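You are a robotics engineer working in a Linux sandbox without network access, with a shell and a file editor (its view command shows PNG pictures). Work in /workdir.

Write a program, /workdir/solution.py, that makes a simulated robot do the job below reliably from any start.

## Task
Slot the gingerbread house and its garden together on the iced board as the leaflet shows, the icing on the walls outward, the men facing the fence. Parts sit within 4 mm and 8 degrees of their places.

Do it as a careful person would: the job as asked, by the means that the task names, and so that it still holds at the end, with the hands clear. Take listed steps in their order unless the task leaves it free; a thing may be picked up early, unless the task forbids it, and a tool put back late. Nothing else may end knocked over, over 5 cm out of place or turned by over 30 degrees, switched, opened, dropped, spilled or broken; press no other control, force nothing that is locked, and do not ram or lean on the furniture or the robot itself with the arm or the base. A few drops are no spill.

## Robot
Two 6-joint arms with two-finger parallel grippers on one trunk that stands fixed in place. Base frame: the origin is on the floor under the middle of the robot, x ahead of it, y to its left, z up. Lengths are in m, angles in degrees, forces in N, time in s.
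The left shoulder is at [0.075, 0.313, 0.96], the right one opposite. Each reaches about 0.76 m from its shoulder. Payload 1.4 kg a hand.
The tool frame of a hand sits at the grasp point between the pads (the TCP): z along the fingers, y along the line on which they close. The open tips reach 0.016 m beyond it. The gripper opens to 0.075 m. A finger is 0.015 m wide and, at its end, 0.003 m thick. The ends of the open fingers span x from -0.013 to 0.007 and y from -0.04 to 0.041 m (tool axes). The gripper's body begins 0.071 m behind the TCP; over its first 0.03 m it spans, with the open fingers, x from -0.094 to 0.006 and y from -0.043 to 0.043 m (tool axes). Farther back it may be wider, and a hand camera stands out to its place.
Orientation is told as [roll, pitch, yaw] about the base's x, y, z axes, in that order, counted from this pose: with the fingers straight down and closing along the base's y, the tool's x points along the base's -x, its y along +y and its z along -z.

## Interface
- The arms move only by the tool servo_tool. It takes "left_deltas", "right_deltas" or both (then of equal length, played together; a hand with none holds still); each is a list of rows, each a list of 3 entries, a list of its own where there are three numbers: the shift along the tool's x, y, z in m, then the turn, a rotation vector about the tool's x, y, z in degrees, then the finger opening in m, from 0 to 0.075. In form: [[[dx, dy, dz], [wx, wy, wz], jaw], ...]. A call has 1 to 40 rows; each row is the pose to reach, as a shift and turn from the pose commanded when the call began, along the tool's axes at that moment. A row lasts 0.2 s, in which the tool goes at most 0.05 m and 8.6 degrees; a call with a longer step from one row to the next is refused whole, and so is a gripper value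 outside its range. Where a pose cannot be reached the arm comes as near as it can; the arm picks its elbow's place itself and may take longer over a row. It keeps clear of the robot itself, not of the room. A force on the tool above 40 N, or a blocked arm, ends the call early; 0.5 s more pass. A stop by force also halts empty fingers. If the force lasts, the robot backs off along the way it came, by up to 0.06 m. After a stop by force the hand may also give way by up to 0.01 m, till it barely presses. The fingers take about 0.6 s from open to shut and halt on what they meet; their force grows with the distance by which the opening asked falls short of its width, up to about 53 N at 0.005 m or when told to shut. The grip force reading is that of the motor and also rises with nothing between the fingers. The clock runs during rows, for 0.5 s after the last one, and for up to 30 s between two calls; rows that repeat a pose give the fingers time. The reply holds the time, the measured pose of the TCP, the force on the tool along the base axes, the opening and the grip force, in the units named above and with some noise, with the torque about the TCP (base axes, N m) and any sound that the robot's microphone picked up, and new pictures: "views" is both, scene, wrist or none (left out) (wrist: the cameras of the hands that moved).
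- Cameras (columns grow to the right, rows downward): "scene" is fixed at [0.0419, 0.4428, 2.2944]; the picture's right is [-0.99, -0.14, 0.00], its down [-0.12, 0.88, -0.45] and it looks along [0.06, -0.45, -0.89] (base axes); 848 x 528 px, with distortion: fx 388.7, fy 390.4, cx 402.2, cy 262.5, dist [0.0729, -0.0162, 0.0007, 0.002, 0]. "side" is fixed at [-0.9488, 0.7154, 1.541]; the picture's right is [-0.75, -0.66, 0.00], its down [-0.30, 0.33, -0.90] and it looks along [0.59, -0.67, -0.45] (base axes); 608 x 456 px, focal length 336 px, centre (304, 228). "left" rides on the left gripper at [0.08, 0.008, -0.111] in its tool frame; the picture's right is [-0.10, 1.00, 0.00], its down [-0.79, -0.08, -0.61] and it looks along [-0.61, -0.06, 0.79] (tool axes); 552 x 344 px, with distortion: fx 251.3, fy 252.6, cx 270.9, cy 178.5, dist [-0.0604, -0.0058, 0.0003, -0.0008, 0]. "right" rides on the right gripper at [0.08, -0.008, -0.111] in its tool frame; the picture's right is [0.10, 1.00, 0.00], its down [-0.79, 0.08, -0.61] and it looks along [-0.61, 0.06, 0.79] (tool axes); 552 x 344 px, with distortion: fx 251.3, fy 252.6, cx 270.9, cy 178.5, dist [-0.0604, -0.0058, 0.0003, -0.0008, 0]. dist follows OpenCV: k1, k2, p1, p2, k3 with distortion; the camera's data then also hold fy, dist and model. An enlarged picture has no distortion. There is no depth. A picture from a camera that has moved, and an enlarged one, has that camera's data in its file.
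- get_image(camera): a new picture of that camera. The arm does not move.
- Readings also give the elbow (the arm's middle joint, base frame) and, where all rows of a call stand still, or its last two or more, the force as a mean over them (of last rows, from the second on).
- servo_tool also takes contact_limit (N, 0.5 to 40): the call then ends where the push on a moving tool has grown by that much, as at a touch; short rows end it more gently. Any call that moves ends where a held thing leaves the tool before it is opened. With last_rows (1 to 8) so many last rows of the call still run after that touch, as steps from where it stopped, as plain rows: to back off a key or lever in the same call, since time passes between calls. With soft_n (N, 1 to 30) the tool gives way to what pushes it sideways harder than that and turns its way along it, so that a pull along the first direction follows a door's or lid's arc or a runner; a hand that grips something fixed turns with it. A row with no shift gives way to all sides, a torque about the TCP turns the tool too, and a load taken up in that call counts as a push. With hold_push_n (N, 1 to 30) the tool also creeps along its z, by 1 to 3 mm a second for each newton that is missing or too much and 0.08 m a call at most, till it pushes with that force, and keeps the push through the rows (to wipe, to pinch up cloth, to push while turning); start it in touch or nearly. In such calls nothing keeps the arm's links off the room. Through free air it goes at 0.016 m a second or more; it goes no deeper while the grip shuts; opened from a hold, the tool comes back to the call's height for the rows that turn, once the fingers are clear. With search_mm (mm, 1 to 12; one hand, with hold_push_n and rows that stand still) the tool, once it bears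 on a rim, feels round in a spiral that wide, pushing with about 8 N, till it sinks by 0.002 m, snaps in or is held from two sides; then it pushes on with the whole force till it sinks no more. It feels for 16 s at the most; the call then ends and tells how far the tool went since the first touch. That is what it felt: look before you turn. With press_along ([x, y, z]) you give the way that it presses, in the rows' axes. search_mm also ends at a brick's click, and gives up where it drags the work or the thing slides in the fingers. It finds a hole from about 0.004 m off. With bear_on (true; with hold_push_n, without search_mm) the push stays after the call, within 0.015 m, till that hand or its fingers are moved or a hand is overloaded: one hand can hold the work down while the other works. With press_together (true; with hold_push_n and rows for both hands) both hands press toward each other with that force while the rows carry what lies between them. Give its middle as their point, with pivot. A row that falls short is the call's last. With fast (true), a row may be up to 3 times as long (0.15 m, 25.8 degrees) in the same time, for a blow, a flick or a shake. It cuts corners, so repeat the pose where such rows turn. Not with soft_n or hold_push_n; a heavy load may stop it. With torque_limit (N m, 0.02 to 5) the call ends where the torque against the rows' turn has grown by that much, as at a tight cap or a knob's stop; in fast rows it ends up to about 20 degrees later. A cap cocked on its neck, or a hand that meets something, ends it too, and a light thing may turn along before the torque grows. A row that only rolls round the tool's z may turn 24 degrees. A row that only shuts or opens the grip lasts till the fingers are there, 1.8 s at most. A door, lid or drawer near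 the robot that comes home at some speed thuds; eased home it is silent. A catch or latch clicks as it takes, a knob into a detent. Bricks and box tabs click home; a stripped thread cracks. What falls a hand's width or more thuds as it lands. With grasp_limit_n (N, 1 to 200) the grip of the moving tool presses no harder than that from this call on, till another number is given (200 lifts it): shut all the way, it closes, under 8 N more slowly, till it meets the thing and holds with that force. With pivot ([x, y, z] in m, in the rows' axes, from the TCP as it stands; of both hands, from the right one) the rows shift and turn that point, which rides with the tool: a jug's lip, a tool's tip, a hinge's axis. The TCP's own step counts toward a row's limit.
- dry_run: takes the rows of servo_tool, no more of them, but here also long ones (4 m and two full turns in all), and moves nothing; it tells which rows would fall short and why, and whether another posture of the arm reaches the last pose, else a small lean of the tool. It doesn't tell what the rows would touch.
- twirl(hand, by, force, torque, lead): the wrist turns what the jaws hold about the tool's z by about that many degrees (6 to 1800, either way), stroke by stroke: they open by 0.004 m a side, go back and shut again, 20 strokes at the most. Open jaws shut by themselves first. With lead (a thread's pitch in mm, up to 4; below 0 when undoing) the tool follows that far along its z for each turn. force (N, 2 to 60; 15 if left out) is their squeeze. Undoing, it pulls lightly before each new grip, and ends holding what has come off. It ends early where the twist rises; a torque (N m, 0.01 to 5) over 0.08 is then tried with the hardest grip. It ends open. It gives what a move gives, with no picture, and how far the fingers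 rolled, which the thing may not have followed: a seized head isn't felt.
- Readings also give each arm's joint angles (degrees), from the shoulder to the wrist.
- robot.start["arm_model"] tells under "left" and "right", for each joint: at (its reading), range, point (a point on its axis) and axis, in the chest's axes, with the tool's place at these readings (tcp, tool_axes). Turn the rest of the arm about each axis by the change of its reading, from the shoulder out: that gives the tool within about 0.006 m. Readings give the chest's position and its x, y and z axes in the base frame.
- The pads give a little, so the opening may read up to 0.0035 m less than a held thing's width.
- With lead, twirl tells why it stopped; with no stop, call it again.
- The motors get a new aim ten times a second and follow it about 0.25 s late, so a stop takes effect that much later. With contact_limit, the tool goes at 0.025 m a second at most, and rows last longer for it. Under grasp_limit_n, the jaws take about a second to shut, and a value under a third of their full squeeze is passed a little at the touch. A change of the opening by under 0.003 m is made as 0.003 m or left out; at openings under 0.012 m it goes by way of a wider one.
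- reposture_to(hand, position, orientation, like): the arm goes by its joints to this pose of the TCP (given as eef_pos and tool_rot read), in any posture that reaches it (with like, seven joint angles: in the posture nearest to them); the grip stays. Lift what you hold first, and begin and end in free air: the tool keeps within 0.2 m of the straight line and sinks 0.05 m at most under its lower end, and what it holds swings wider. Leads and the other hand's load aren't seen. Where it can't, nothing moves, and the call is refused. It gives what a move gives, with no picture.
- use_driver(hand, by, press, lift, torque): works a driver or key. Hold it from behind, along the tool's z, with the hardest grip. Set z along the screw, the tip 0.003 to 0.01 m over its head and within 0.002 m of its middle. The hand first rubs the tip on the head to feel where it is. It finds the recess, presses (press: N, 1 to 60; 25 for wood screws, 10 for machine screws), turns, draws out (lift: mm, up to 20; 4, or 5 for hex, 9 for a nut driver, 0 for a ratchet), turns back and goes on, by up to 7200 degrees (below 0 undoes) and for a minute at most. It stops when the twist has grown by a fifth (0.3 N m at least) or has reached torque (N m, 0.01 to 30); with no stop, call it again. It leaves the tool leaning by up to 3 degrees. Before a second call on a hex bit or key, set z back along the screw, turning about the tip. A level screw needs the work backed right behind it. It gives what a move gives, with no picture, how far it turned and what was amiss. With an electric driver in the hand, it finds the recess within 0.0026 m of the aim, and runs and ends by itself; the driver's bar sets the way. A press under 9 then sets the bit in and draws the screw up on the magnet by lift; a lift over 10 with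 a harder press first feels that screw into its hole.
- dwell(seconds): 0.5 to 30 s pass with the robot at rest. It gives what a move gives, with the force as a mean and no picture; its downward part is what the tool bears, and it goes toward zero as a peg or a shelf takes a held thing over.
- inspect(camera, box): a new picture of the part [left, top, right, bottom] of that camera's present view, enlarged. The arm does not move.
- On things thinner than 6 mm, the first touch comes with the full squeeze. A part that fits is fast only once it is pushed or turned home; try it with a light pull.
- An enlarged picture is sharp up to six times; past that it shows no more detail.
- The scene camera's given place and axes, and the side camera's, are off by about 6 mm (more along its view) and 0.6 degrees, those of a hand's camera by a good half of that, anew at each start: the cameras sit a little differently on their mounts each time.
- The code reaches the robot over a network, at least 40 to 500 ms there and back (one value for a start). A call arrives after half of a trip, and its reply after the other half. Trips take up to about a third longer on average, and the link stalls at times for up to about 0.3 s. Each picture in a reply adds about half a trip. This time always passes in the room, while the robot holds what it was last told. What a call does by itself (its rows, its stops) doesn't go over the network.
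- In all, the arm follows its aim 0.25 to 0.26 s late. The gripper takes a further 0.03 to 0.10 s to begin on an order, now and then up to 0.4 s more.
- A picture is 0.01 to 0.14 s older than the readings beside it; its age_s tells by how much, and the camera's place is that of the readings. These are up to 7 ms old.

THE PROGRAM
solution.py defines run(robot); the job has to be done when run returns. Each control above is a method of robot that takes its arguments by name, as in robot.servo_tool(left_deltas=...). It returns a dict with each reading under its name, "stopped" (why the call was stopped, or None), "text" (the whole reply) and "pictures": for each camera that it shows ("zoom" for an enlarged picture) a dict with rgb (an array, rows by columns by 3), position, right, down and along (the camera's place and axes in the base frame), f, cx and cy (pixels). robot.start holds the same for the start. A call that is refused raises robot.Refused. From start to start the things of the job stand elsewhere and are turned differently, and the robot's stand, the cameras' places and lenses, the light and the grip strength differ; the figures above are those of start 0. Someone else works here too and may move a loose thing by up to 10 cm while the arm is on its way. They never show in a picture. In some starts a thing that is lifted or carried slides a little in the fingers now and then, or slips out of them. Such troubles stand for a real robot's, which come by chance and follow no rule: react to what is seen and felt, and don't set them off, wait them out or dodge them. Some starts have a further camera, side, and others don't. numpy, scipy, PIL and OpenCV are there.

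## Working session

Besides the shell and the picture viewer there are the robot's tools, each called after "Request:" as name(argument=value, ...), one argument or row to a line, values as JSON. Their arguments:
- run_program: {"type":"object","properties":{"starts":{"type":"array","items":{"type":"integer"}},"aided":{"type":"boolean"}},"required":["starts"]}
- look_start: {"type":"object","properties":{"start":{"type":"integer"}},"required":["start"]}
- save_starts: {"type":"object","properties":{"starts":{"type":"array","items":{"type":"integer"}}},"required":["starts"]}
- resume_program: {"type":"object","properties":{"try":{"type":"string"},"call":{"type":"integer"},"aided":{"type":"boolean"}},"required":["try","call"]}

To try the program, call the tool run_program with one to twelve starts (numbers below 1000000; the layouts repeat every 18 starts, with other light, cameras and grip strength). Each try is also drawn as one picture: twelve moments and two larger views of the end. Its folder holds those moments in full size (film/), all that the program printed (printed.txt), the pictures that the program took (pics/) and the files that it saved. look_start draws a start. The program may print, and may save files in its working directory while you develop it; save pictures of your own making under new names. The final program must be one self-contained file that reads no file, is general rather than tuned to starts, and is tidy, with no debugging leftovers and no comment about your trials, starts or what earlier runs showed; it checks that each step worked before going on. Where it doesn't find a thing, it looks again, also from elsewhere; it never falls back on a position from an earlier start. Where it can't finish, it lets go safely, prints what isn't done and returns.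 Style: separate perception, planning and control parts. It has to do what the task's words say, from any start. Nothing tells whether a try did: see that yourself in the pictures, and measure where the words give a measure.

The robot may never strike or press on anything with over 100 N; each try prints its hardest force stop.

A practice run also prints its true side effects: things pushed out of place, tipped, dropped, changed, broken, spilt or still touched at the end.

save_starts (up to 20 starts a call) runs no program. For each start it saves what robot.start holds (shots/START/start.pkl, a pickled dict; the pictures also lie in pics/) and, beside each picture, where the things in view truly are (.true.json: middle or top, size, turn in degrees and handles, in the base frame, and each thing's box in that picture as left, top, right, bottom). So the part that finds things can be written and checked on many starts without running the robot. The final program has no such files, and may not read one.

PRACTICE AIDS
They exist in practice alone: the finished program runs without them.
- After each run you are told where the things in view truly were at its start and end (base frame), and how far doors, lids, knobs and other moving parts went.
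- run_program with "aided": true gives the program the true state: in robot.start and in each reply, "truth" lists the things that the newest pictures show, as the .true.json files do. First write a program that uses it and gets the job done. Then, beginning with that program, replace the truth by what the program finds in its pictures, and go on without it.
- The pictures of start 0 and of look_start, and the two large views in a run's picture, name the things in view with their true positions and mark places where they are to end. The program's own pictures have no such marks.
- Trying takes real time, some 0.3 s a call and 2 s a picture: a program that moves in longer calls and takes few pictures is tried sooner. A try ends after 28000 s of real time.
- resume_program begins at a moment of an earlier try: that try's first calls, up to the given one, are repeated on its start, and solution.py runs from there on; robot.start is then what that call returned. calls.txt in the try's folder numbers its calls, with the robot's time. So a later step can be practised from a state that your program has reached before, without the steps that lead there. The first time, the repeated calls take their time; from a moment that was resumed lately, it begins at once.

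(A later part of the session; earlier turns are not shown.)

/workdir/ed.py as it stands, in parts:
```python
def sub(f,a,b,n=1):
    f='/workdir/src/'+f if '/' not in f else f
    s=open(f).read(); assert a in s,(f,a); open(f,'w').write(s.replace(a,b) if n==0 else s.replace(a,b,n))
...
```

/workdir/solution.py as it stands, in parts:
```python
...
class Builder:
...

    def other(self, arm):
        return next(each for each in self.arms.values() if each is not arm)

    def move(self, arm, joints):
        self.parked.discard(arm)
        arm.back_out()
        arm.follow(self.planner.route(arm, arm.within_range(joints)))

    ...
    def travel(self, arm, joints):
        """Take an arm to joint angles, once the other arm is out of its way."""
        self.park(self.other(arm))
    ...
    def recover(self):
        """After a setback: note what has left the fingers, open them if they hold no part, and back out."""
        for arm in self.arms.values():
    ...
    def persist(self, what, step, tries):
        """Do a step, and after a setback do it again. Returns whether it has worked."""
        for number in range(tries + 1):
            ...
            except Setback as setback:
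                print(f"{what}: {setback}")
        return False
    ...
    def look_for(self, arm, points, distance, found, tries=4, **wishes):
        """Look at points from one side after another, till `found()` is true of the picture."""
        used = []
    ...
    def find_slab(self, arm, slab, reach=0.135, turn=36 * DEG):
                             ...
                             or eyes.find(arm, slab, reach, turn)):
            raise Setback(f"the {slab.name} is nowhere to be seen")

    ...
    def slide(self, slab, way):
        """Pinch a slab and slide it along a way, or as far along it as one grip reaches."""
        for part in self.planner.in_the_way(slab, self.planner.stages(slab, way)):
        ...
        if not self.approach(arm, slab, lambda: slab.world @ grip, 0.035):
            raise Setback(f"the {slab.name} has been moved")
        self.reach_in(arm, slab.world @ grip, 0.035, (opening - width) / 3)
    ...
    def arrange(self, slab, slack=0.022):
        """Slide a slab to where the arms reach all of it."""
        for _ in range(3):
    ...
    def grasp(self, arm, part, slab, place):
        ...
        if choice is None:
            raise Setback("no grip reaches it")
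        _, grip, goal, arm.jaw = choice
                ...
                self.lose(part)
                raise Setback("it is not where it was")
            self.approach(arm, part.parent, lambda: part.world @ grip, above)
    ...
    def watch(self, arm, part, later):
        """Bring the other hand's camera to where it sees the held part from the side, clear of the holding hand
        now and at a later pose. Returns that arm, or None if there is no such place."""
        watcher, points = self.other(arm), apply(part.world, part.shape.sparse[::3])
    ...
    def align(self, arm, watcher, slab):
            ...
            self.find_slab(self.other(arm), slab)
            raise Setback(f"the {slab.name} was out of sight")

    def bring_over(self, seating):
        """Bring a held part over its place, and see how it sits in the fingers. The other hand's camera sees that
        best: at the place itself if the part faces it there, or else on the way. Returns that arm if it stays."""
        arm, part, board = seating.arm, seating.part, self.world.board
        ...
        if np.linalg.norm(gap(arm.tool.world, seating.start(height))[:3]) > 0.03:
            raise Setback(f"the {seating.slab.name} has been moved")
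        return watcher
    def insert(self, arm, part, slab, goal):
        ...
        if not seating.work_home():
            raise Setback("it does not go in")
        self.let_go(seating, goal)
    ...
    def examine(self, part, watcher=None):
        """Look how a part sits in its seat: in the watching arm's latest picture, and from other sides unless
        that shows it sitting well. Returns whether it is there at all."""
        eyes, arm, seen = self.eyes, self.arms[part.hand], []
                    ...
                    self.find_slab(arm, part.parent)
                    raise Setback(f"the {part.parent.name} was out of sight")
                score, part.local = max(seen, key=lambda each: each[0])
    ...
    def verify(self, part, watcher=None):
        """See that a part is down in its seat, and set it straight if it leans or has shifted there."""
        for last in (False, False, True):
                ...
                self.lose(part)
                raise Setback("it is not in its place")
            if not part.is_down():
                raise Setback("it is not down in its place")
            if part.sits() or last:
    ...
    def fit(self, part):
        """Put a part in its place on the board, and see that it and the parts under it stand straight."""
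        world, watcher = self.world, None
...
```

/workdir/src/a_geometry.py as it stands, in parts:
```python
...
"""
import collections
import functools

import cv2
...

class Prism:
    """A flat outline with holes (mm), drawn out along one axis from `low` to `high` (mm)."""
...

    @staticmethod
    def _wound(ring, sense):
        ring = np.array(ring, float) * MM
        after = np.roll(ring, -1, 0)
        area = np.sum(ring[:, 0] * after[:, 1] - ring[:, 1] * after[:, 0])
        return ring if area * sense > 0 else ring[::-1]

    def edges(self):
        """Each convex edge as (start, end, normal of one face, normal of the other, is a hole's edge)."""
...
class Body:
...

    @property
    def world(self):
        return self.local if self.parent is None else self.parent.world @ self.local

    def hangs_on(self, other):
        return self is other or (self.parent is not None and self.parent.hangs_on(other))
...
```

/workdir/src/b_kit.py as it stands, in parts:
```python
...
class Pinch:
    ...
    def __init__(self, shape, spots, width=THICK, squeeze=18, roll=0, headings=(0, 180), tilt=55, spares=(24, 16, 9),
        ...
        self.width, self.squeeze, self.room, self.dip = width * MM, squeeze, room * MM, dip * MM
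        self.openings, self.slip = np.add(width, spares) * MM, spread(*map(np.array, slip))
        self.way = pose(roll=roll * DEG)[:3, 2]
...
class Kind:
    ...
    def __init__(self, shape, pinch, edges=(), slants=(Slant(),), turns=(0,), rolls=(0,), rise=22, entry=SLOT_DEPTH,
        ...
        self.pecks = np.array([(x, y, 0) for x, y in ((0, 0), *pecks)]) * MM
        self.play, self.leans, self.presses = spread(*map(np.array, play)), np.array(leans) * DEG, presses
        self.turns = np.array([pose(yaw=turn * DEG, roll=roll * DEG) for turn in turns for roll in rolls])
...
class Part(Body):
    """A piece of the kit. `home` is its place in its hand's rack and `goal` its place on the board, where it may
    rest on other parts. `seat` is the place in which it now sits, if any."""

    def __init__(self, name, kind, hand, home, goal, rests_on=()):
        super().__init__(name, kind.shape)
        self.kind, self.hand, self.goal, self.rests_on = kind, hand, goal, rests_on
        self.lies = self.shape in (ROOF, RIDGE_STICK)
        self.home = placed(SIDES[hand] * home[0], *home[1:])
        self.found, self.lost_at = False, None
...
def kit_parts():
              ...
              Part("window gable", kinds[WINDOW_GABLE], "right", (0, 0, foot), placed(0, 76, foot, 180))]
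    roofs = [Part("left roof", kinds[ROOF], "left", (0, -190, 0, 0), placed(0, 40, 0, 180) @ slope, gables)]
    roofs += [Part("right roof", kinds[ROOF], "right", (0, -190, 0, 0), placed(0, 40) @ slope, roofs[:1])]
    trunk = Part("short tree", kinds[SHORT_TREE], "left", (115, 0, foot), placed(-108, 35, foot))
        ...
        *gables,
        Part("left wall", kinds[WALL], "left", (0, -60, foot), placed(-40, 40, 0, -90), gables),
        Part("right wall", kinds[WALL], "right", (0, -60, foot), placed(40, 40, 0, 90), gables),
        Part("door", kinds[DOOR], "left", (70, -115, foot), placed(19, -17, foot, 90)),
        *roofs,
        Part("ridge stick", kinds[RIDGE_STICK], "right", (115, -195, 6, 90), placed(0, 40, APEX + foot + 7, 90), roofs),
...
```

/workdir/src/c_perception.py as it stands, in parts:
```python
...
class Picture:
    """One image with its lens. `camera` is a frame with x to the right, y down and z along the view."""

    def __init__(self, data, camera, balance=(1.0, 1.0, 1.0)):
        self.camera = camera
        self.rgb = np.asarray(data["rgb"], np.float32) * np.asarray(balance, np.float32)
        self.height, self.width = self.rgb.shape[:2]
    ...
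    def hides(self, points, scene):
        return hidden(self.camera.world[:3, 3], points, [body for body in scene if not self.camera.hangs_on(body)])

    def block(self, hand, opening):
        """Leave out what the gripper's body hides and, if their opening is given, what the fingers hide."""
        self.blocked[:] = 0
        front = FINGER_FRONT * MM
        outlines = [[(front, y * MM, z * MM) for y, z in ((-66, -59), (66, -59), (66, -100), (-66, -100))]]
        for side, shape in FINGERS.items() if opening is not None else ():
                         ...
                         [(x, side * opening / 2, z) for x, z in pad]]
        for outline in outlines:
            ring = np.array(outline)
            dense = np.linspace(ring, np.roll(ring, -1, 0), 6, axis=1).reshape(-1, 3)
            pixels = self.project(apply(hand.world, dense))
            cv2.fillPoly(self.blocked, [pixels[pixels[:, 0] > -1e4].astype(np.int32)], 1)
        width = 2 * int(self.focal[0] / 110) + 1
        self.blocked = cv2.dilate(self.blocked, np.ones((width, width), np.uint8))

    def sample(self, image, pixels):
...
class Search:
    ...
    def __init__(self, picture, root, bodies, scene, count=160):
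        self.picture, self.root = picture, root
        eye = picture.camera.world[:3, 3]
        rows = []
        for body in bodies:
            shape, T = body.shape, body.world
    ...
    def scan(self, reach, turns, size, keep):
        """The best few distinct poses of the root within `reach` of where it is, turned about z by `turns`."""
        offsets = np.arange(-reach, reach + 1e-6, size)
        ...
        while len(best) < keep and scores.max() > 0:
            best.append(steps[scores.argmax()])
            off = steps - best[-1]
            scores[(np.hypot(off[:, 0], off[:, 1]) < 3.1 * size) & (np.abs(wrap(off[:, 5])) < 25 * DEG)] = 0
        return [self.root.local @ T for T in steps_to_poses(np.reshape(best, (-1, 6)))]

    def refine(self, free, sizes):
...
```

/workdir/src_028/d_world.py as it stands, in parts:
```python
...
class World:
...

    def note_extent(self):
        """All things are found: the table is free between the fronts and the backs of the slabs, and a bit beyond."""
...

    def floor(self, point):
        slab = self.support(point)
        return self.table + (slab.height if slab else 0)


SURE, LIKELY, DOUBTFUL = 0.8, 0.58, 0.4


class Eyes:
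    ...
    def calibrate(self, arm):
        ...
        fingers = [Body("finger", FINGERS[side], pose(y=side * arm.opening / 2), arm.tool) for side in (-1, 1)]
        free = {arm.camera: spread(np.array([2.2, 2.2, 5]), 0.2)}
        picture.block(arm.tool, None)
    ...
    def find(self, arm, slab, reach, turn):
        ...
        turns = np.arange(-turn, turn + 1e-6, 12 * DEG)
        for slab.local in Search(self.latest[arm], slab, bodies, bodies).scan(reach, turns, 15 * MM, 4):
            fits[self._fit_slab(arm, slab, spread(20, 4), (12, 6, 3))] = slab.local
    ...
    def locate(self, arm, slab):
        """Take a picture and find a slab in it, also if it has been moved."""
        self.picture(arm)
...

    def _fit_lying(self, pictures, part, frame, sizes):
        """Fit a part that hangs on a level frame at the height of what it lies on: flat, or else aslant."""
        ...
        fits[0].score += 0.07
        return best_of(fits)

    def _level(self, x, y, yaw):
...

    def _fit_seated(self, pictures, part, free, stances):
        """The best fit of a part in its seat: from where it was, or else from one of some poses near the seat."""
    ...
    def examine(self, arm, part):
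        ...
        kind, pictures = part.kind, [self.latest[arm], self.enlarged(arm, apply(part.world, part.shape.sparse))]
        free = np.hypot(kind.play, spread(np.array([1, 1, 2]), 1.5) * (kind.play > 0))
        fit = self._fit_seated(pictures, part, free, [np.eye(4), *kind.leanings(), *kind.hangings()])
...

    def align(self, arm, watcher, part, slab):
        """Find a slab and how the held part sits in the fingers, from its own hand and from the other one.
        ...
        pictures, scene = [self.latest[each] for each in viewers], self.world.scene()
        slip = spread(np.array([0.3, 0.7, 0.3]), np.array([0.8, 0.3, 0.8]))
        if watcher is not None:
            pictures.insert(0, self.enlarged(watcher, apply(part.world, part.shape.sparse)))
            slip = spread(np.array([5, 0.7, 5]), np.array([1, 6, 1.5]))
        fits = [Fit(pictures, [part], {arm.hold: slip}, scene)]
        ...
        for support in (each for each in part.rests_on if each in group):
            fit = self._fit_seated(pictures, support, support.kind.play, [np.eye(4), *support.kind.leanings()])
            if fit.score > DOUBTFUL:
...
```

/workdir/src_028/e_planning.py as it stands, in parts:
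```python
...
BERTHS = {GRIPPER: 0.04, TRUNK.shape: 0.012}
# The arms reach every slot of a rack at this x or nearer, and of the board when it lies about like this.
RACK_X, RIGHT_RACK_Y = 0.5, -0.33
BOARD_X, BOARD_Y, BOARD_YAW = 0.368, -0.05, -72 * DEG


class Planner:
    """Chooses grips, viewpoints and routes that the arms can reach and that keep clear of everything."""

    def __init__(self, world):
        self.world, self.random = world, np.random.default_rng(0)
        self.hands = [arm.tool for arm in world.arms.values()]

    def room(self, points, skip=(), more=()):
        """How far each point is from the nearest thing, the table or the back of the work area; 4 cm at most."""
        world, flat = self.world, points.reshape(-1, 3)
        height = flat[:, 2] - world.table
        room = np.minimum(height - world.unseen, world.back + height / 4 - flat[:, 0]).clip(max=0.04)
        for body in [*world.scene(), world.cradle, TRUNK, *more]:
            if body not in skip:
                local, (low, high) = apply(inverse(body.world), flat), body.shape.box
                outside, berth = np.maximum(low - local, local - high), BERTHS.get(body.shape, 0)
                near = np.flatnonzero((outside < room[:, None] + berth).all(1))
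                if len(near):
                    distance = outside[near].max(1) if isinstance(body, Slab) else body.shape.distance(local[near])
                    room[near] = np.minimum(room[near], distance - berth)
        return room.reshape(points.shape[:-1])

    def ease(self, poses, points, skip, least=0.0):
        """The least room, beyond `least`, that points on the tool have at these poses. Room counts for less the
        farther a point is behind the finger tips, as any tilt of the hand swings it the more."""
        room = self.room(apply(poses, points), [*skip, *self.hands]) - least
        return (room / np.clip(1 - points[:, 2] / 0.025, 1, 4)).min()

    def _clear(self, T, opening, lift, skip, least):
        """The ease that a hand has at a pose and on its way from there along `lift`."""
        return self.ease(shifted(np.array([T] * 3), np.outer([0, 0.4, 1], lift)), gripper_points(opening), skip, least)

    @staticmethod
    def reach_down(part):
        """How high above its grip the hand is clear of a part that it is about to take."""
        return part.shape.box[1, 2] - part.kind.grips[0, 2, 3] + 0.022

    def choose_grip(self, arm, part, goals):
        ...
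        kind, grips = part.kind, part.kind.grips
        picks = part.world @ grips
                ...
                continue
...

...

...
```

```bash
cd /workdir && cat ed.py lib.py && cp -r src src_mid && cat > /tmp/e1.py <<'EOF'
import sys; sys.path.insert(0,'/workdir')
from ed import *
G,K,C,D='src/a_geometry.py','src/b_kit.py','src/c_perception.py','src/d_world.py'
sub(G,"import collections\n","import collections\nimport copy\n")
sub(C,'''    """One image with its lens. `camera` is a frame with x to the right, y down and z along the view."""

    def __init__(self, data, camera, balance=(1.0, 1.0, 1.0)):
        self.camera = camera
''','''    """One image with its lens. `camera` is a frame on a hand, with x to the right, y down and z along the view."""

    def __init__(self, data, camera, balance=(1.0, 1.0, 1.0)):
        self.camera, self.left_out = camera, [camera.parent]
''')
sub(C,'''    @staticmethod
    def reported_pose(data):
        T = np.eye(4)
        T[:3, :3] = Rotation.from_matrix(np.array([data["right"], data["down"], data["along"]]).T).as_matrix()
        T[:3, 3] = data["position"]
        return T

''','''    @property
    def eye(self):
        return self.camera.world[:3, 3]

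''')
sub(C,'''        return hidden(self.camera.world[:3, 3], points, [body for body in scene if not self.camera.hangs_on(body)])
''','''        return hidden(self.eye, points, [body for body in scene if body not in self.left_out])
''')
sub(C,'''        self.blocked[:] = 0
        front = FINGER_FRONT * MM
''','''        front = FINGER_FRONT * MM
''')
sub(C,'''        for outline in outlines:
            ring = np.array(outline)
            dense = np.linspace(ring, np.roll(ring, -1, 0), 6, axis=1).reshape(-1, 3)
            pixels = self.project(apply(hand.world, dense))
            cv2.fillPoly(self.blocked, [pixels[pixels[:, 0] > -1e4].astype(np.int32)], 1)
        width = 2 * int(self.focal[0] / 110) + 1
        self.blocked = cv2.dilate(self.blocked, np.ones((width, width), np.uint8))
''','''        self.blocked = self._mask(apply(hand.world, outline) for outline in outlines)

    def _mask(self, outlines):
        """The pixels that lie in or just beside some outlines."""
        mask, width = np.zeros_like(self.blocked), 2 * int(self.focal[0] / 110) + 1
        for ring in outlines:
            pixels = self.project(np.linspace(ring, np.roll(ring, -1, 0), 6, axis=1).reshape(-1, 3))
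            if (pixels[:, 0] > -1e4).any():
                cv2.fillPoly(mask, [pixels[pixels[:, 0] > -1e4].astype(np.int32)], 1)
        return cv2.dilate(mask, np.ones((width, width), np.uint8))

    def without(self, bodies):
        """The picture with all that these bodies cover left out."""
        rest = copy.copy(self)
        rest.blocked = self.blocked | self._mask(
            apply(body.world, np.insert(prism.rings[0], 2, level, axis=1) @ prism.axes)
            for body in bodies for prism in body.shape.prisms for level in np.arange(prism.low, prism.high, 3.4 * MM))
        return rest

    def kept(self, frame, hands):
        """The picture for use after the hands have moved on: its camera stays where it is now in a frame."""
        still = copy.copy(self)
        still.camera, still.left_out = Body("camera", None, self.camera.world), hands
        still.camera.hang_on(frame)
        return still
''')
sub(C,'''        eye = picture.camera.world[:3, 3]
        rows = []
''','''        eye, rows = picture.eye, []
''')
sub(C,'''        """The best few distinct poses of the root within `reach` of where it is, turned about z by `turns`."""''',
 '''        """The best few distinct (score, pose) of the root within `reach` of where it is, turned about z by `turns`."""''')
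sub(C,'''            best.append(steps[scores.argmax()])
            off = steps - best[-1]
''','''            step = steps[scores.argmax()]
            best.append((scores.max(), self.root.local @ from_step(step)))
            off = steps - step
''')
sub(C,'''        return [self.root.local @ T for T in steps_to_poses(np.reshape(best, (-1, 6)))]
''','''        return best
''')
sub(D,"for slab.local in Search(","for _, slab.local in Search(")
sub(D,'''    def floor(self, point):
        slab = self.support(point)
        return self.table + (slab.height if slab else 0)
''','''    def nearest_slab(self, point):
        return min((slab for slab in self.slabs if slab.found),
                   key=lambda slab: slab.shape.distance(apply(inverse(slab.world), [point]))[0])

    def floor(self, point):
        slab = self.support(point)
        return self.table + (slab.height if slab else 0)

    def over_floor(self, eye, point, height):
        """The place on the line from an eye through a point that is so high above what lies under it."""
        for slab in (*self.slabs, None):
            level = self.table + (slab.height if slab else 0) + height
            place = eye + (point - eye) * (level - eye[2]) / (point[2] - eye[2])
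            if slab is None or self.support(place) is slab:
                return place

    def upon(self, part):
        """The parts on the board that have to come off before this one can."""
        return [other for other in self.parts if other.fitted and part in other.covers]

    def others(self, part):
        """The parts, other than this one, whose places are known."""
        return [other for other in self.parts if other.found and other is not part]
''')
s=open(D).read()
a=s.index('    def _fit_lying(self'); b=s.index('    def _fit_seated(self')
s=s[:a]+'''    def _fit_lying(self, pictures, part, near, sizes):
        """Fit a part that lies about near a pose: at rest on the floor there, or aslant. Returns (score, pose)."""
        picture, frame, middle = pictures[0], Body("frame"), apply(near, part.shape.middle)
        stand_in = Body(part.name, part.shape, None, frame)
        scene = [stand_in, *(body for body in self.world.scene() if body is not part)]
        rest = max(part.kind.resting, key=lambda T: T[2, :3] @ near[2, :3])
        height, yaw = apply(rest, part.shape.middle)[2], yaw_of(near @ inverse(rest))
        level = pose(*self.world.over_floor(picture.eye, middle, height) - height * UP, yaw)
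        found = []
        for frame.local, start, free, bonus, search in (
                (level, level @ rest, spread((10, 10, 1), (0.3, 0.3, 10)), 0.07, True),
                (pose(*middle, yaw), near, spread(9, (8, 8, 10)), 0, True),
                (pose(*middle, yaw), near, spread(6, 6), 0, False)):
            stand_in.local = inverse(frame.local) @ start
            rough = Search(picture, frame, [stand_in], scene).refine({frame: free}, sizes) if search else ()
            fit = Fit(pictures, [stand_in], {frame: free}, scene, rough)
            T = fit.poses[frame] @ stand_in.local
            points = apply(T, part.shape.sparse)
            shown = max((each.shows(each.project(points)) & ~each.hides(points, scene[1:])).mean() for each in pictures)
            found.append(((fit.score + bonus) * rising(shown, 0.1, 0.4), T))
            if found[0][0] > 0.97:
                break
        return highest(found)

    def find_loose(self, arm, part, centre, reach):
        """Search the latest picture for a part that lies about. Returns whether it is there."""
        picture, frame, found = self.latest[arm].without(self.world.others(part)), Body("frame"), []
        for stance in part.kind.stances:
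            stand_in, rough = Body(part.name, part.shape, stance, frame), []
            for bearing in range(0, 360, 60):
                frame.local = pose(*centre[:2], self.world.floor(centre), bearing * DEG)
                search = Search(picture, frame, [stand_in], [stand_in])
                rough += search.scan(reach, np.arange(-25, 26, 10) * DEG, 7 * MM, 2)
            found += [self._fit_lying([picture], part, T @ stance, (6, 3)) for _, T in ranked(rough)[:5]]
            if found and highest(found)[0] > SURE:
                break
        return any(score > DOUBTFUL and self.refit_loose(arm, part, T) for score, T in ranked(found)[:2])

    def refit_loose(self, arm, part, near, earlier=()):
        """Refine the pose of a part that lies about, from the latest picture, an enlarged one and earlier ones.
        Returns whether it is there."""
        pictures = [self.enlarged(arm, apply(near, part.shape.sparse)), self.latest[arm], *earlier]
        score, T = self._fit_lying(pictures, part, near, (9, 6, 3))
        if score < LIKELY:
            return False
        part.parent, part.local, part.found, part.seat = None, T, True, None
        part.hang_on(self.world.support(part.middle))
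        if part.kind.one_sided and self._turned_round(pictures[0], part):
            part.local = part.local @ pose(yaw=np.pi)
        return True

    def _turned_round(self, picture, part):
        """Whether a picture shows icing on what is taken for the back of a part, or none on its front."""
        facing = unit(apply(inverse(part.world), picture.eye) - part.shape.middle)[1]
        points = box_points(*part.shape.box * [1, 0, 1], MM)
        points = points[part.shape.distance(points) < -0.003] + [0, np.sign(facing) * THICK * MM / 2, 0]
        points = apply(part.world, points)
        pixels = picture.project(points)
        shown = picture.shows(pixels) & ~picture.hides(points, self.world.others(part))
        if abs(facing) < 0.4 or shown.mean() < 0.6:
            return False
        iced = (picture.sample(picture.share(GINGER), pixels[None, shown]) < 0.5).mean() > ICING_SHARE
        return iced == (facing > 0)

    def refit_held(self, arm, part):
        """Look at a part that the other hand holds, and correct by that where this hand is."""
        picture, scene, free = self.picture(arm), self.world.scene(), {arm.tool: spread(4, 1)}
        start = Search(picture, part, [part], scene).refine(free, (5, 3))
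        fit = best_of(Fit([picture], [part], free, scene, each) for each in ((), start))
        if fit.score > LIKELY:
            arm.correct(fit.poses[arm.tool])

'''+s[b:]
open(D,'w').write(s)
sub(D,"SURE, LIKELY, DOUBTFUL = 0.8, 0.58, 0.4\n","# Shares of an outline that lie on edges in a picture, and the least share of a biscuit's front that is iced.\nSURE, LIKELY, DOUBTFUL = 0.8, 0.58, 0.4\nICING_SHARE = 0.025\n")
sub(D,"spread(np.array([2.2, 2.2, 5]), 0.2)","spread((2.2, 2.2, 5), 0.2)")
sub(D,"spread(np.array([1, 1, 2]), 1.5)","spread((1, 1, 2), 1.5)")
sub(D,"spread(np.array([0.3, 0.7, 0.3]), np.array([0.8, 0.3, 0.8]))","spread((0.3, 0.7, 0.3), (0.8, 0.3, 0.8))")
sub(D,"spread(np.array([5, 0.7, 5]), np.array([1, 6, 1.5]))","arm.pinch.slip")
sub(D,"*support.kind.leanings()]","*support.kind.leanings(1)]")
sub(K,"spread(*map(np.array, slip))","spread(*slip)")
sub(K,"spread(*map(np.array, play))","spread(*play)")
sub(G,'''class Prism:''','''def ranked(options):
    """Options, each a tuple that begins with its score, from the best to the worst."""
    return sorted(options, key=lambda option: -option[0])


def highest(options):
    """The best of such options, or None. An option that is None does not count."""
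    return max(filter(None, options), key=lambda option: option[0], default=None)


class Prism:''')
sub(K,'''    """A piece of the kit. `home` is its place in its hand's rack and `goal` its place on the board, where it may
    rest on other parts. `seat` is the place in which it now sits, if any."""

    def __init__(self, name, kind, hand, home, goal, rests_on=()):
        super().__init__(name, kind.shape)
        self.kind, self.hand, self.goal, self.rests_on = kind, hand, goal, rests_on
''','''    """A piece of the kit. `home` is its place in its hand's rack and `goal` its place on the board, where it may
    rest on other parts and lie over still others. `seat` is the place in which it now sits, if any."""

    def __init__(self, name, kind, hand, home, goal, rests_on=(), lies_over=()):
        super().__init__(name, kind.shape)
        self.kind, self.hand, self.goal = kind, hand, goal
        self.rests_on, self.covers = rests_on, [*rests_on, *lies_over]
''')
sub(K,'''    roofs = [Part("left roof", kinds[ROOF], "left", (0, -190, 0, 0), placed(0, 40, 0, 180) @ slope, gables)]
''','''    walls = [Part("left wall", kinds[WALL], "left", (0, -60, foot), placed(-40, 40, 0, -90), gables),
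             Part("right wall", kinds[WALL], "right", (0, -60, foot), placed(40, 40, 0, 90), gables)]
    roofs = [Part("left roof", kinds[ROOF], "left", (0, -190, 0, 0), placed(0, 40, 0, 180) @ slope, gables, walls)]
''')
sub(K,'''        Part("left wall", kinds[WALL], "left", (0, -60, foot), placed(-40, 40, 0, -90), gables),
        Part("right wall", kinds[WALL], "right", (0, -60, foot), placed(40, 40, 0, 90), gables),
        Part("door"''','''        *walls,
        Part("door"''')
EOF
python /tmp/e1.py; grep -n "reported_pose" -r lib.py exp/*.py | head
```

```text
def sub(f,a,b,n=1):
    f='/workdir/src/'+f if '/' not in f else f
    s=open(f).read(); assert a in s,(f,a); open(f,'w').write(s.replace(a,b) if n==0 else s.replace(a,b,n))
def between(f,a,b,new):
    f='/workdir/src/'+f if '/' not in f else f
    s=open(f).read(); i=s.index(a); j=s.index(b,i+1) if b else len(s); open(f,'w').write(s[:i]+new+s[j:])
import glob,json,pickle
for _f in sorted(glob.glob('/workdir/src/[a-y]_*.py')): exec(compile(open(_f).read(),_f,'exec'))
np.set_printoptions(precision=4,suppress=True,linewidth=170)
def loadpic(base):
    p=json.load(open(base+'.json')); p['rgb']=cv2.imread(base+'.png')[:,:,::-1].copy(); return p
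def mk(base):
    d=loadpic(base); return Picture(d,Body('cam',None,Picture.reported_pose(d)))
def draw(pic,contours,k=2):
    im=cv2.resize(np.clip(pic.rgb,0,255).astype('u1'),None,fx=k,fy=k,interpolation=cv2.INTER_CUBIC)
    im[cv2.resize(pic.blocked,None,fx=k,fy=k,interpolation=0)>0,2]=110
    for c in contours:
        if c.picture is not pic or not len(c.points): continue
        for p,m,s,cr in zip(c.pixels(),c.misfit(),c.strength,c.crease):
            col=((0,200,255) if cr else (0,255,0)) if s>0.1 and abs(m)<1.2 else (255,0,255)
            cv2.circle(im,(int((p[0]*k-.5)*16),int((p[1]*k-.5)*16)),16,col,-1,cv2.LINE_AA,4)
    return im
def wr(n,im): cv2.imwrite(n,np.ascontiguousarray(im[:,:,::-1]))
def sheet(ims,cols,size=(552,344),name='/workdir/v/a.png'):
    ims=[cv2.resize(i,size,interpolation=cv2.INTER_AREA) for i in ims]
    while len(ims)%cols: ims.append(ims[0]*0)
    wr(name,np.vstack([np.hstack(ims[r:r+cols]) for r in range(0,len(ims),cols)]))
def edge_table(contours,prism,cap=None):
    "mean outward offset (mm) of found edges per polygon side"
    acc={}
    for c in contours:
        if not len(c.points): continue
        L=c.points@prism.axes.T; m=c.misfit(); T=c.body.world
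        for i,(p,l) in enumerate(zip(c.points,L)):
            if c.strength[i]<0.3 or c.crease[i] or min(abs(l[2]-prism.low),abs(l[2]-prism.high))>1e-6: continue
            rel=l[:2]-prism.starts; sh=np.clip((rel*prism.sides).sum(1)/(prism.sides**2).sum(1),0,1); d=np.linalg.norm(rel-sh[:,None]*prism.sides,axis=1); j=d.argmin()
            if d[j]>1e-5: continue
            n=np.r_[unit(prism.sides[j])[::-1]*[1,-1],0]@prism.axes
            a=c.picture.project(apply(T,np.array([p,p+n*1e-3]))); g=(a[1]-a[0])@c.normals[i]
            if abs(g)>0.6: acc.setdefault(j,[]).append(m[i]/g)
    return {j:(np.median(v),len(v)) for j,v in sorted(acc.items())}
def show_edges(contours,prism,minlen=3):
    for j,(m,n) in edge_table(contours,prism).items():
        if np.linalg.norm(prism.sides[j])*1e3>minlen: print('  (%.1f,%.1f)-(%.1f,%.1f) %+.2f n%d'%(*prism.starts[j]*1e3,*(prism.starts[j]+prism.sides[j])*1e3,m,n),end=';')
    print()
class Rig:
    "offline stand-in for an arm: frames for a saved picture"
    def __init__(s,h,d,w=0.075,mount=None,err=None):
        s.reading=Body('r',None,Picture.reported_pose(d)@inverse(CAMERA_MOUNTS[h])); s.hand=Body('h',None,err,s.reading)
        s.camera=Body('c',None,CAMERA_MOUNTS[h].copy() if mount is None else mount,s.hand)
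        s.fingers=[Body('f',FINGERS[k],pose(y=k*w/2),s.hand) for k in(-1,1)]; s.w=w
        s.pic=Picture(d,s.camera)
    def calib(s):
        s.pic.blocked[:]=0
        sp={s.camera:spread(np.array([2.2,2.2,5]),0.2)}; exp={s.camera:s.camera.local}
        s.pic.block(s.hand,None)
        Search(s.pic,s.hand,s.fingers,s.fingers).refine(sp,[3*MM,1.5*MM])
        f=Fit([s.pic],s.fingers,sp,s.fingers,(5,3,2,2),exp); s.pic.block(s.hand,s.w); return f
def scatter(x,y,c,xr,yr,title='',w=260,h=200):
    im=np.full((h,w,3),255,'u1'); P=lambda a,b:(int((np.clip(a,*xr)-xr[0])/(xr[1]-xr[0])*(w-6)+3),int(h-3-(np.clip(b,*yr)-yr[0])/(yr[1]-yr[0])*(h-6)))
    for g in np.arange(-5,5,.5): cv2.line(im,P(g,yr[0]),P(g,yr[1]),(0,0,0) if g==0 else (220,220,220)); cv2.line(im,P(xr[0],g),P(xr[1],g),(0,0,0) if g==0 else (220,220,220))
    for a,b,k in zip(x,y,c): cv2.circle(im,P(a,b),3,(int(127+127*k),40,int(127-127*k)),-1)
    cv2.putText(im,title,(4,12),0,.4,(0,0,0)); return im
lib.py:7:    d=loadpic(base); return Picture(d,Body('cam',None,Picture.reported_pose(d)))
lib.py:43:        s.reading=Body('r',None,Picture.reported_pose(d)@inverse(CAMERA_MOUNTS[h])); s.hand=Body('h',None,err,s.reading)
```

```bash
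cd /workdir && cat > /tmp/e2.py <<'EOF'
import sys; sys.path.insert(0,'/workdir')
from ed import *
E,F='src/e_planning.py','src/f_control.py'
between(E,"# The arms reach every slot","class Planner:",'''# The arms reach every slot of a rack at this x or nearer, and of the board when it lies about like this.
# Racks that are closer in than this y make room for it, but by no more than their leeway.
RACK_X, RACK_Y, RACK_LEEWAY = 0.5, {"left": 0.29, "right": -0.33}, 0.038
BOARD_X, BOARD_Y, BOARD_YAW = 0.368, -0.05, -72 * DEG

# An arm's hold on a part: `pose` is that of the tool in the part's frame, `opening` that of the fingers before it.
Grip = collections.namedtuple("Grip", "score arm pinch pose opening")


def best_first(scores, work_out):
    """The best of some options, each of which scores at most so much. `work_out(number)` gives an option as a tuple
    that begins with its true score, or None if it will not do."""
    best = None
    for number in np.argsort(-scores):
        if scores[number] <= (best[0] if best else -np.inf):
            break
        best = highest([best, work_out(number)])
    return best


def farther(way, by):
    return way + by * unit(way)


def sway(points):
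    """By how much more a tilt of the hand swings points on it than it does the finger tips."""
    return np.clip(1 - points[:, 2] / 0.025, 1, 4)


''')
between(E,"    def ease(self","    def choose_slant(",'''    def ease(self, poses, points, skip, least=0.0):
        """The least room, beyond `least`, that points on the tool have at these poses, for how much they sway."""
        return ((self.room(apply(poses, points), [*skip, *self.hands]) - least) / sway(points)).min()

    def _clear(self, T, opening, lift, skip, least):
        """The ease that a hand has at a pose and on its way from there along `lift`."""
        return self.ease(shifted(np.array([T] * 3), np.outer([0, 0.4, 1], lift)), gripper_points(opening), skip, least)

    @staticmethod
    def _reach(arm, poses, lift):
        """The arm's margin at poses of the tool and on its way from them along `lift`."""
        return np.minimum(arm.margin(arm.solve(poses)), arm.margin(arm.solve(shifted(poses, lift))))

    def free_arms(self, first):
        return sorted((arm for arm in self.world.arms.values() if arm.load is None), key=lambda arm: arm.name != first)

    # ---- taking a part and putting it in ----

    def _placing(self, arm, part, grips, goals, least):
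        """For each goal and each grip, what it costs to get the part there; infinite where the margin is too small."""
        places = goals[:, None] @ grips
        margin = self._reach(arm, places, goals[0, :3, 2] * part.kind.rise)
        travel = np.abs(arm.solve(places) - arm.solve(part.world @ grips)).sum(-1)
        upright = goals[:, None, :3, 2] @ goals[0, :3, 2]
        return np.where(margin > least, np.maximum(16 - margin, 0) + 0.5 * travel + 30 * (1 - upright), np.inf)

    def choose_goal(self, arm, part, grip, goals, leeway=0):
        """Of the goals for a part in this grip, the best that the arm reaches: (score, number), or None."""
        pinch, rise = part.kind.pinch, goals[0, :3, 2] * part.kind.rise
        scores = -self._placing(arm, part, grip[None], goals, 2 - leeway)[:, 0]

        def work_out(number):
            room = self._clear(goals[number] @ grip, pinch.openings[-1], rise, [part], pinch.room - 2 * leeway * MM)
            return (scores[number] - 1200 * max(0.005 - room, 0), number) if room > 0 else None
        return best_first(scores, work_out)

    def widest(self, part, pinch, T, least):
        """The widest opening with which the fingers have room at a pose and on their way to it, or None."""
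        lift = part.world[:3, :3] @ pinch.clear
        if self._clear(T, pinch.width, lift, [part], least) > 0:
            return next((each for each in pinch.openings if self._clear(T, each, lift, [part], least) > 0), None)

    def choose_grip(self, arm, part, pinch, goals=None):
        """The best grip of a pinch for taking a part and, if goals are given, for putting it at one. Or None."""
        picks = part.world @ pinch.grips
        margin = np.minimum(arm.margin(arm.solve(picks)), self._reach(arm, picks, part.world[:3, :3] @ pinch.clear) + 3)
        scores = np.where((margin > 2) & (picks[:, 2, 2] < 0.2), np.minimum(margin, 16) - pinch.costs, -np.inf)

        def work_out(number):
            grip, opening = pinch.grips[number], self.widest(part, pinch, picks[number], pinch.room)
            goal = opening and ((0,) if goals is None else self.choose_goal(arm, part, grip, goals))
            return goal and Grip(scores[number] + goal[0], arm, pinch, grip, opening)
        costs = 0 if goals is None else self._placing(arm, part, pinch.grips, goals, 2).min(0)
        return best_first(scores - costs, work_out)

    def direct_grip(self, part, goals):
        """A grip that takes a part and also puts it at one of the goals, by its own hand if that can. Or None."""
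        grips = (self.choose_grip(arm, part, part.kind.pinch, goals) for arm in self.free_arms(part.hand))
        return next(filter(None, grips), None)

    def any_grip(self, part):
        """A grip that takes a part at all, for handing it over; better from the other hand to its own. Or None."""
        grips = (self.choose_grip(arm, part, pinch) for arm in self.free_arms(part.hand)
                 for pinch in (part.kind.pinch, *part.kind.edges))
        return highest(grip._replace(score=grip.score + 5 * (grip.arm.name != part.hand)) for grip in grips if grip)

    @staticmethod
    def _between_hands(first, second):
        """The ease between two hands, each given as (pose, opening, way), as one or the other goes along its way."""
        (A, one, way), (B, two, other_way) = first, second
        one, two = gripper_points(one), gripper_points(two)
        scale = np.maximum.outer(sway(one), sway(two))
        return min((cdist(apply(A, one) + shift, apply(B, two)) / scale).min()
                   for shift in (0 * way, way / 3, way, -other_way / 3, -other_way))

    def choose_meeting(self, giver, taker, goals):
        """A pose of the held part in the air between the arms, and the grip in which the other hand takes it there:
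        one for putting it in at one of the goals if there is such, or else one for handing it back."""
        part, kind, given, count = giver.load, giver.load.kind, inverse(giver.held), 12000
        poses = np.array([np.eye(4)] * count)
        poses[:, :3, :3] = Rotation.from_quat(self.random.standard_normal((count, 4))).as_matrix()
        poses[:, :3, 3] = self.random.uniform([0.3, -0.1, 0.16], [0.42, 0.1, 0.3], (count, 3)) + self.world.table * UP
        poses, away = poses @ pose(*-part.shape.middle), farther(giver.pinch.clear, 0.03)
        poses = poses[self._reach(giver, poses @ given, poses[:, :3, :3] @ away) > 8]
        joints, skip = giver.solve(poses @ given), [part, *self.hands]
        ready = np.minimum(giver.margin(joints), 20)

        def meet(pinch, grip):
            """The best meeting in one grip."""
            opening, way = pinch.openings[0], farther(pinch.clear, 0.03)
            ease = self._between_hands((given, giver.pinch.openings[0], away), (grip, opening, way))
            if ease < 0.005 or pinch is kind.pinch and not self.choose_goal(taker, part, grip, goals):
                return None
            taking, margin = taker.solve(poses @ grip), self._reach(taker, poses @ grip, poses[:, :3, :3] @ way)
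            arms = forearm(giver.side, joints)[:, :, None] - forearm(taker.side, taking)[:, None]
            apart = np.linalg.norm(arms, axis=-1).min((1, 2))
            scores = np.minimum(ready, margin) + 700 * min(ease, 0.015) - 0.3 * np.abs(joints - giver.joints).sum(1)
            scores[(margin < 8) | (apart < 0.13)] = -np.inf

            def work_out(number):
                T = poses[number]
                ways = T[:3, :3] @ away, T[:3, :3] @ way
                points = np.vstack([apply(T @ given, self.hand_points(giver)), apply(T @ grip, gripper_points(opening))])
                by_motors = self._between_hands(
                    (tool_pose(giver.side, joints[number] - giver.offsets), giver.pinch.openings[0], ways[0]),
                    (tool_pose(taker.side, taking[number] - taker.offsets), opening, ways[1]))
                if by_motors > 0.004 and self.room(points, skip).min() > TRAVEL_ROOM:
                    return scores[number] - 1000 * max(0.008 - by_motors, 0), T, Grip(0, taker, pinch, grip, opening)
            scores[np.argsort(-scores)[12:]] = -np.inf
            return best_first(scores, work_out)

        for pinch in (kind.pinch, *kind.feet, *kind.edges):
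            options = [(meet(pinch, grip), cost) for grip, cost in zip(pinch.grips[::3], pinch.costs[::3])]
            best = highest((found[0] - cost, *found[1:]) for found, cost in options if found)
            if best:
                return best[1:]
        raise Setback("there is no way to hand it over")

    def choose_spot(self, arm):
        """A pose of the tool that leaves the held part just over a free piece of the table or of a slab."""
        world, count, points = self.world, 1500, self.hand_points(arm)
        poses = self._tilted_poses(count)
        poses[:, :2, 3] = self.random.uniform([world.front, -0.45], [world.back - 0.1, 0.45], (count, 2))
        poses[:, 2, 3] = [world.floor(T[:3, 3]) for T in poses] - apply(poses, points)[..., 2].min(1) + 0.003

        def work_out(number):
            floor = world.support(poses[number, :3, 3])
            room = self.room(apply(shifted(poses[number], UP * 0.015), points), [arm.load, *self.hands]).min()
            return (scores[number], poses[number]) if room > 0.014 and floor is not world.board else None
        scores = np.where(self._reach(arm, poses, UP * 0.05) > 8, -poses[:, 2, 3], -np.inf)
        spot = best_first(scores, work_out)
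        if spot is None:
            raise Setback("there is no room to put it down")
        return spot[1]

    def _tilted_poses(self, count):
        """Poses of the tool at the origin, at random, with the fingers more or less down."""
        angles = self.random.uniform([-25, -60, -180], [25, 25, 180], (count, 3))
        poses = np.array([FINGERS_DOWN] * count)
        poses[:, :3, :3] = Rotation.from_euler("xyz", angles, degrees=True).as_matrix() @ FINGERS_DOWN[:3, :3]
        return poses

''')
sub(E,'''        ranked = sorted(((worth(slant), number) for number, slant in enumerate(part.kind.slants)), reverse=True)
        usable = [number for value, number in ranked if value > ranked[0][0] - 8]
        return part.kind.slants[usable[attempt % len(usable)]]
''','''        options = ranked((worth(slant), slant) for slant in part.kind.slants[::-1])
        usable = [slant for value, slant in options if value > options[0][0] - 8]
        return usable[attempt % len(usable)]

    # ---- sliding the board and the racks ----
''')
sub(E,"seating.held[0, :3]","arm.held[0, :3]")
sub(E,'''            aside = max(RIGHT_RACK_Y, slab.lay_at[1, 3] - 0.035) if slab is world.racks["right"] else y
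            return None if x < RACK_X + slack and y < aside + slack else [pose(min(x, RACK_X), min(y, aside), z, yaw)]
''','''            hand = next(hand for hand in SIDES if world.racks[hand] is slab)
            aside = np.clip(RACK_Y[hand], *(slab.lay_at[1, 3] + np.array([-1, 1]) * RACK_LEEWAY))
            inward, outward = max(x - RACK_X, 0), max(SIDES[hand] * (aside - y), 0)
            return [pose(x - inward, y + SIDES[hand] * outward, z, yaw)] if max(inward, outward) > slack else None
''')
sub(E,'''                    for arm in (each for each in self.world.arms.values() if each.load is None):
                        poses = stages @ grip
                        margins = np.minimum(*(arm.margin(arm.solve(shifted(poses, UP * up))) for up in (0, 0.05)))
''','''                    for arm in self.free_arms("left"):
                        margins = self._reach(arm, stages @ grip, UP * 0.05)
''')
sub(E,"in sorted(options, key=lambda option: -option[0]):","in ranked(options):")
sub(E,"    def choose_showing(self","    # ---- looking and moving about ----\n\n    def choose_showing(self")
sub(E,'''        angles = random.uniform([-25, -60, -180], [25, 25, 180], (count, 3))
        poses = np.array([FINGERS_DOWN] * count)
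        poses[:, :3, :3] = Rotation.from_euler("xyz", angles, degrees=True).as_matrix() @ FINGERS_DOWN[:3, :3]
        rays''','''        poses = self._tilted_poses(count)
        rays''')
sub(E,"apply(arm.hold.local @ arm.load.local, arm.load.shape.sparse)","apply(arm.held, arm.load.shape.sparse)")
sub(E,"        other = next(each for each in self.world.arms.values() if each is not arm)\n","        other = self.world.other(arm)\n",0)
sub('src/d_world.py',"    def note_extent(self):",'''    def other(self, arm):
        return next(each for each in self.arms.values() if each is not arm)

    def holder(self, part):
        return next((arm for arm in self.arms.values() if arm.load is part), None)

    def note_extent(self):''')

# ---- control
sub(F,'''        self.command, self.jaw, self.squeeze = None, WIDE_OPEN, TOUCH_FORCE
        self.load = self.way_out = None
''','''        self.command, self.jaw, self.squeeze = None, WIDE_OPEN, TOUCH_FORCE
        self.load = self.pinch = self.way_out = None
''')
sub(F,'''    def _reported(self''','''    @property
    def held(self):
        """The pose of the held part in the tool's frame."""
        return self.hold.local @ self.load.local

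    def _reported(self''')
between(F,"            reply = self.robot.servo_tool(","            if reply[",'''            try:
                reply = self.robot.servo_tool(**{self.name + "_deltas": deltas}, views="none",
                                              grasp_limit_n=self.squeeze)
            except self.robot.Refused as refusal:
                self.command = None
                raise Setback(f"the {self.name} arm refused ({refusal})") from None
''')
between(F,"    def pinch(self","    def back_out(",'''    def shut(self, width, squeeze):
        """Shut the fingers softly on something of this width, and only then squeeze it."""
        self.set_jaw(0)
        if not self.grips(width):
            raise Setback(f"the fingers shut to {self.opening / MM:.0f} mm instead of {width / MM:.0f}")
        self.squeeze = squeeze
        self.read(self._send([self.command]))

    def grips(self, width):
        return -0.0045 < self.opening - width < 0.002

    def take(self, part, grip):
        """Shut the fingers on a part that they have come to in a grip. It rides on the tool from now on."""
        target = part.world @ grip.pose
        self.shut(grip.pinch.width, grip.pinch.squeeze)
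        off = gap(target, self.tool.world) * [1, 0, 1, 0, 1, 0]
        self.load, self.pinch, self.hold.local = part, grip.pinch, np.eye(4)
        part.parent, part.local, part.seat = self.hold, inverse(grip.pose @ from_step(off)), None

    def reach_in(self, target, clear, play, dip=0.0):
        """Come in on a pose from where it is clear, with the finger tips within `play` of their way."""
        tips, way = np.array([[0, 0, 0.01]]), unit(clear)
        self.line(shifted(target, clear))
        self.settle(shifted(target, clear), tips, play)
        self.way_out = shifted(target, clear)
        for goal in (shifted(target, clear / 2), target):
            self.line(goal, pace=0.007)
            if (self.tool.world - goal)[:3, 3] @ way > 0.005:
                raise Setback("the fingers have met something")
        self.settle(shifted(target, -dip * way), tips, 0.0018 - dip / 2)

''')
sub(F,'''    @property
    def held(self):
        return self.arm.hold.local @ self.part.local

''','')
sub(F,"inverse(self.held)","inverse(self.arm.held)")
sub(F,"apply(self.held, ","apply(self.arm.held, ",0)
sub(F,'''        """Bring the part in; where it sticks, lift it a little and try beside that spot. Returns if it is home."""
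        kind, slides = self.part.kind, len(self.slant.ways) > 0
''','''        """Bring the part in; where it sticks, lift it a little and try beside that spot. Returns whether it is home,
        which it also is if it has slid in the fingers and stops just as high as before, well inside its opening."""
        kind, slides, before = self.part.kind, len(self.slant.ways) > 0, np.inf
''')
sub(F,'''            if self.height() < max(0.003, kind.entry / 5):
                return True
''','''            height = self.height()
            if height < max(0.003, kind.entry / 5) or slides and height < 0.007 and abs(height - before) < 0.0012:
                return True
            before = height
''')
EOF
python /tmp/e2.py
cat > src/g_job.py <<'EOF'


# ======================================================================================
# The job
# ======================================================================================

class Builder:
    """Does the job step by step, checks each step, and tries again where one has not worked."""

    def __init__(self, robot):
        self.arms = {name: Arm(robot, name) for name in SIDES}
        self.world = World(self.arms)
        self.eyes, self.planner = Eyes(robot, self.world), Planner(self.world)
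        self.parked, self.attempts = set(), dict.fromkeys(self.world.parts, 0)

    # ---- moving about ----

    def move(self, arm, joints):
        self.parked.discard(arm)
        arm.back_out()
        arm.follow(self.planner.route(arm, arm.within_range(joints)))

    def park(self, arm):
        if arm not in self.parked:
            self.move(arm, arm.solve(pose(0.3, 0.42 * arm.side, ARM_BASE[2]) @ FINGERS_DOWN))
            self.parked.add(arm)

    def travel(self, arm, joints):
        """Take an arm to joint angles, once the other arm is out of its way."""
        self.park(self.world.other(arm))
        self.move(arm, joints)

    def recover(self):
        """After a setback: note what has left the fingers, open them if they hold no part, and back out."""
        for arm in self.arms.values():
            if arm.jaw == 0:
                arm.rest()
            if arm.load is not None and not arm.grips(arm.pinch.width):
                self.world.lose(arm.load)
            if arm.load is None and arm.jaw == 0:
                arm.set_jaw(max(arm.opening + 0.006, 0.016))
            arm.back_out()

    def persist(self, what, step, tries):
        """Do a step, and after a setback do it again. Returns whether it has worked."""
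        for number in range(tries + 1):
            try:
                if number:
                    self.recover()
                if number < tries:
                    step()
                    return True
            except Setback as setback:
                print(f"{what}: {setback}")
        return False

    # ---- finding things ----

    def look_for(self, arm, points, distance, found, tries, used=(), **wishes):
        """Look at points from one side after another, till `found()` is true of the picture."""
        for _ in range(tries):
            self.park(self.world.other(arm))
            self.move(arm, self.planner.choose_view(arm, self.eyes.latest[arm], points, distance, used=used, **wishes))
            used = [*used, self.eyes.picture(arm).eye]
            if found():
                return True
        return False

    def find_slab(self, arm, slab, reach=0.135, turn=36 * DEG):
        eyes, points = self.eyes, apply(slab.world, slab.shape.sparse)
        if not self.look_for(arm, points, 0.36, lambda: (slab.found and eyes.track(arm, slab))
                             or eyes.find(arm, slab, reach, turn), 4):
            raise Setback(f"the {slab.name} is nowhere to be seen")

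    def spot(self, arm, part, centre):
        """Search the latest picture for a part that lies about, and make sure of it from another side unless it
        lies where it belongs. Returns whether it is there."""
        world, eyes = self.world, self.eyes
        if not eyes.find_loose(arm, part, centre, 0.19):
            return False
        if world.at_home(part):
            return True
        slab = world.nearest_slab(part.middle)
        first = eyes.latest[arm].kept(slab, self.planner.hands)

        def again():
            earlier = [first] if eyes.track(arm, slab) else []
            return eyes.refit_loose(arm, part, part.world, earlier)
        part.found = self.look_for(arm, apply(part.world, part.shape.sparse[::3]), 0.24, again, 2, [first.eye],
                                   along=part.world[:3, 2 if part.lies else 1], backdrop=slab)
        return part.found

    def find(self, part):
        """Find a part: in a slot near where it was last, or lying there, about a rack or about the board."""
        world, last = self.world, part.lost_at
        for slab, seat in ((world.board, part.goal), (world.racks[part.hand], part.home)) if last is not None else ():
            if np.linalg.norm(apply(slab.world @ seat, part.shape.middle)[:2] - last[:2]) < 0.04:
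                part.parent, part.local, part.seat = slab, seat, seat
                part.found = self.examine(part) > LIKELY
                if part.found:
                    return
                part.seat = None
        fronts = [world.front_of(hand) for hand in sorted(SIDES, key=lambda hand: hand != part.hand)]
        for centre in (last, fronts[0], np.mean(fronts, axis=0), fronts[1], world.board.world[:3, 3]):
            if centre is not None:
                centre = np.r_[centre[:2], world.floor(centre)]
                arm = self.arms[part.hand if abs(centre[1]) < 0.1 else "left" if centre[1] > 0 else "right"]

                def found():
                    self.eyes.track(arm, world.nearest_slab(centre))
                    return self.spot(arm, part, centre)
                if self.look_for(arm, centre + box_points((-0.12, -0.15, 0), (0.12, 0.15, 0), 0.04), 0.34, found, 2):
                    return
        raise Setback("it is nowhere to be seen")

    def first_look(self):
        """Learn what the pictures from the start tell: how the cameras sit, and perhaps where the board is."""
        eyes, board = self.eyes, self.world.board
        board.local = pose(0.43, 0, self.world.table + board.height)
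        for arm in self.arms.values():
            eyes.calibrate(arm)
            if eyes.find(arm, board, *((0.06, 12 * DEG) if board.found else (0.18, np.pi))):
                eyes.balance_on_board(arm)

    def survey(self):
        """Find the board, the racks with the parts in their slots, and the parts that lie loose."""
        world = self.world
        for hand, arm in self.arms.items():
            self.find_slab(arm, world.board, 0.18, np.pi)
            self.eyes.balance_on_board(arm)
            rack = world.racks[hand]
            if not rack.found:
                rack.local = pose(0.53, 0.35 * arm.side, world.table + rack.height, -90 * DEG)
            self.find_slab(arm, rack, 0.15)
        world.note_extent()
        for part in world.parts:
            arm = self.arms[part.hand]
            if not part.found and not self.spot(arm, part, world.front_of(part.hand)):
                self.persist(part.name, lambda: self.find(part), 2)

    def approach(self, arm, slab, target, clear):
        """Stop short of the pose `target()` and look at the slab under it, or else at the nearest one.
        Returns whether that pose is still the same."""
        before, short = target(), farther(clear, 0.02)
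        self.travel(arm, arm.solve(shifted(before, short)))
        if slab is None:
            self.eyes.picture(arm)
            self.eyes.track(arm, self.world.nearest_slab(before[:3, 3]))
        elif not self.eyes.locate(arm, slab):
            self.find_slab(arm, slab)
            self.travel(arm, arm.solve(shifted(target(), short)))
            self.eyes.picture(arm)
        return near(before, target())

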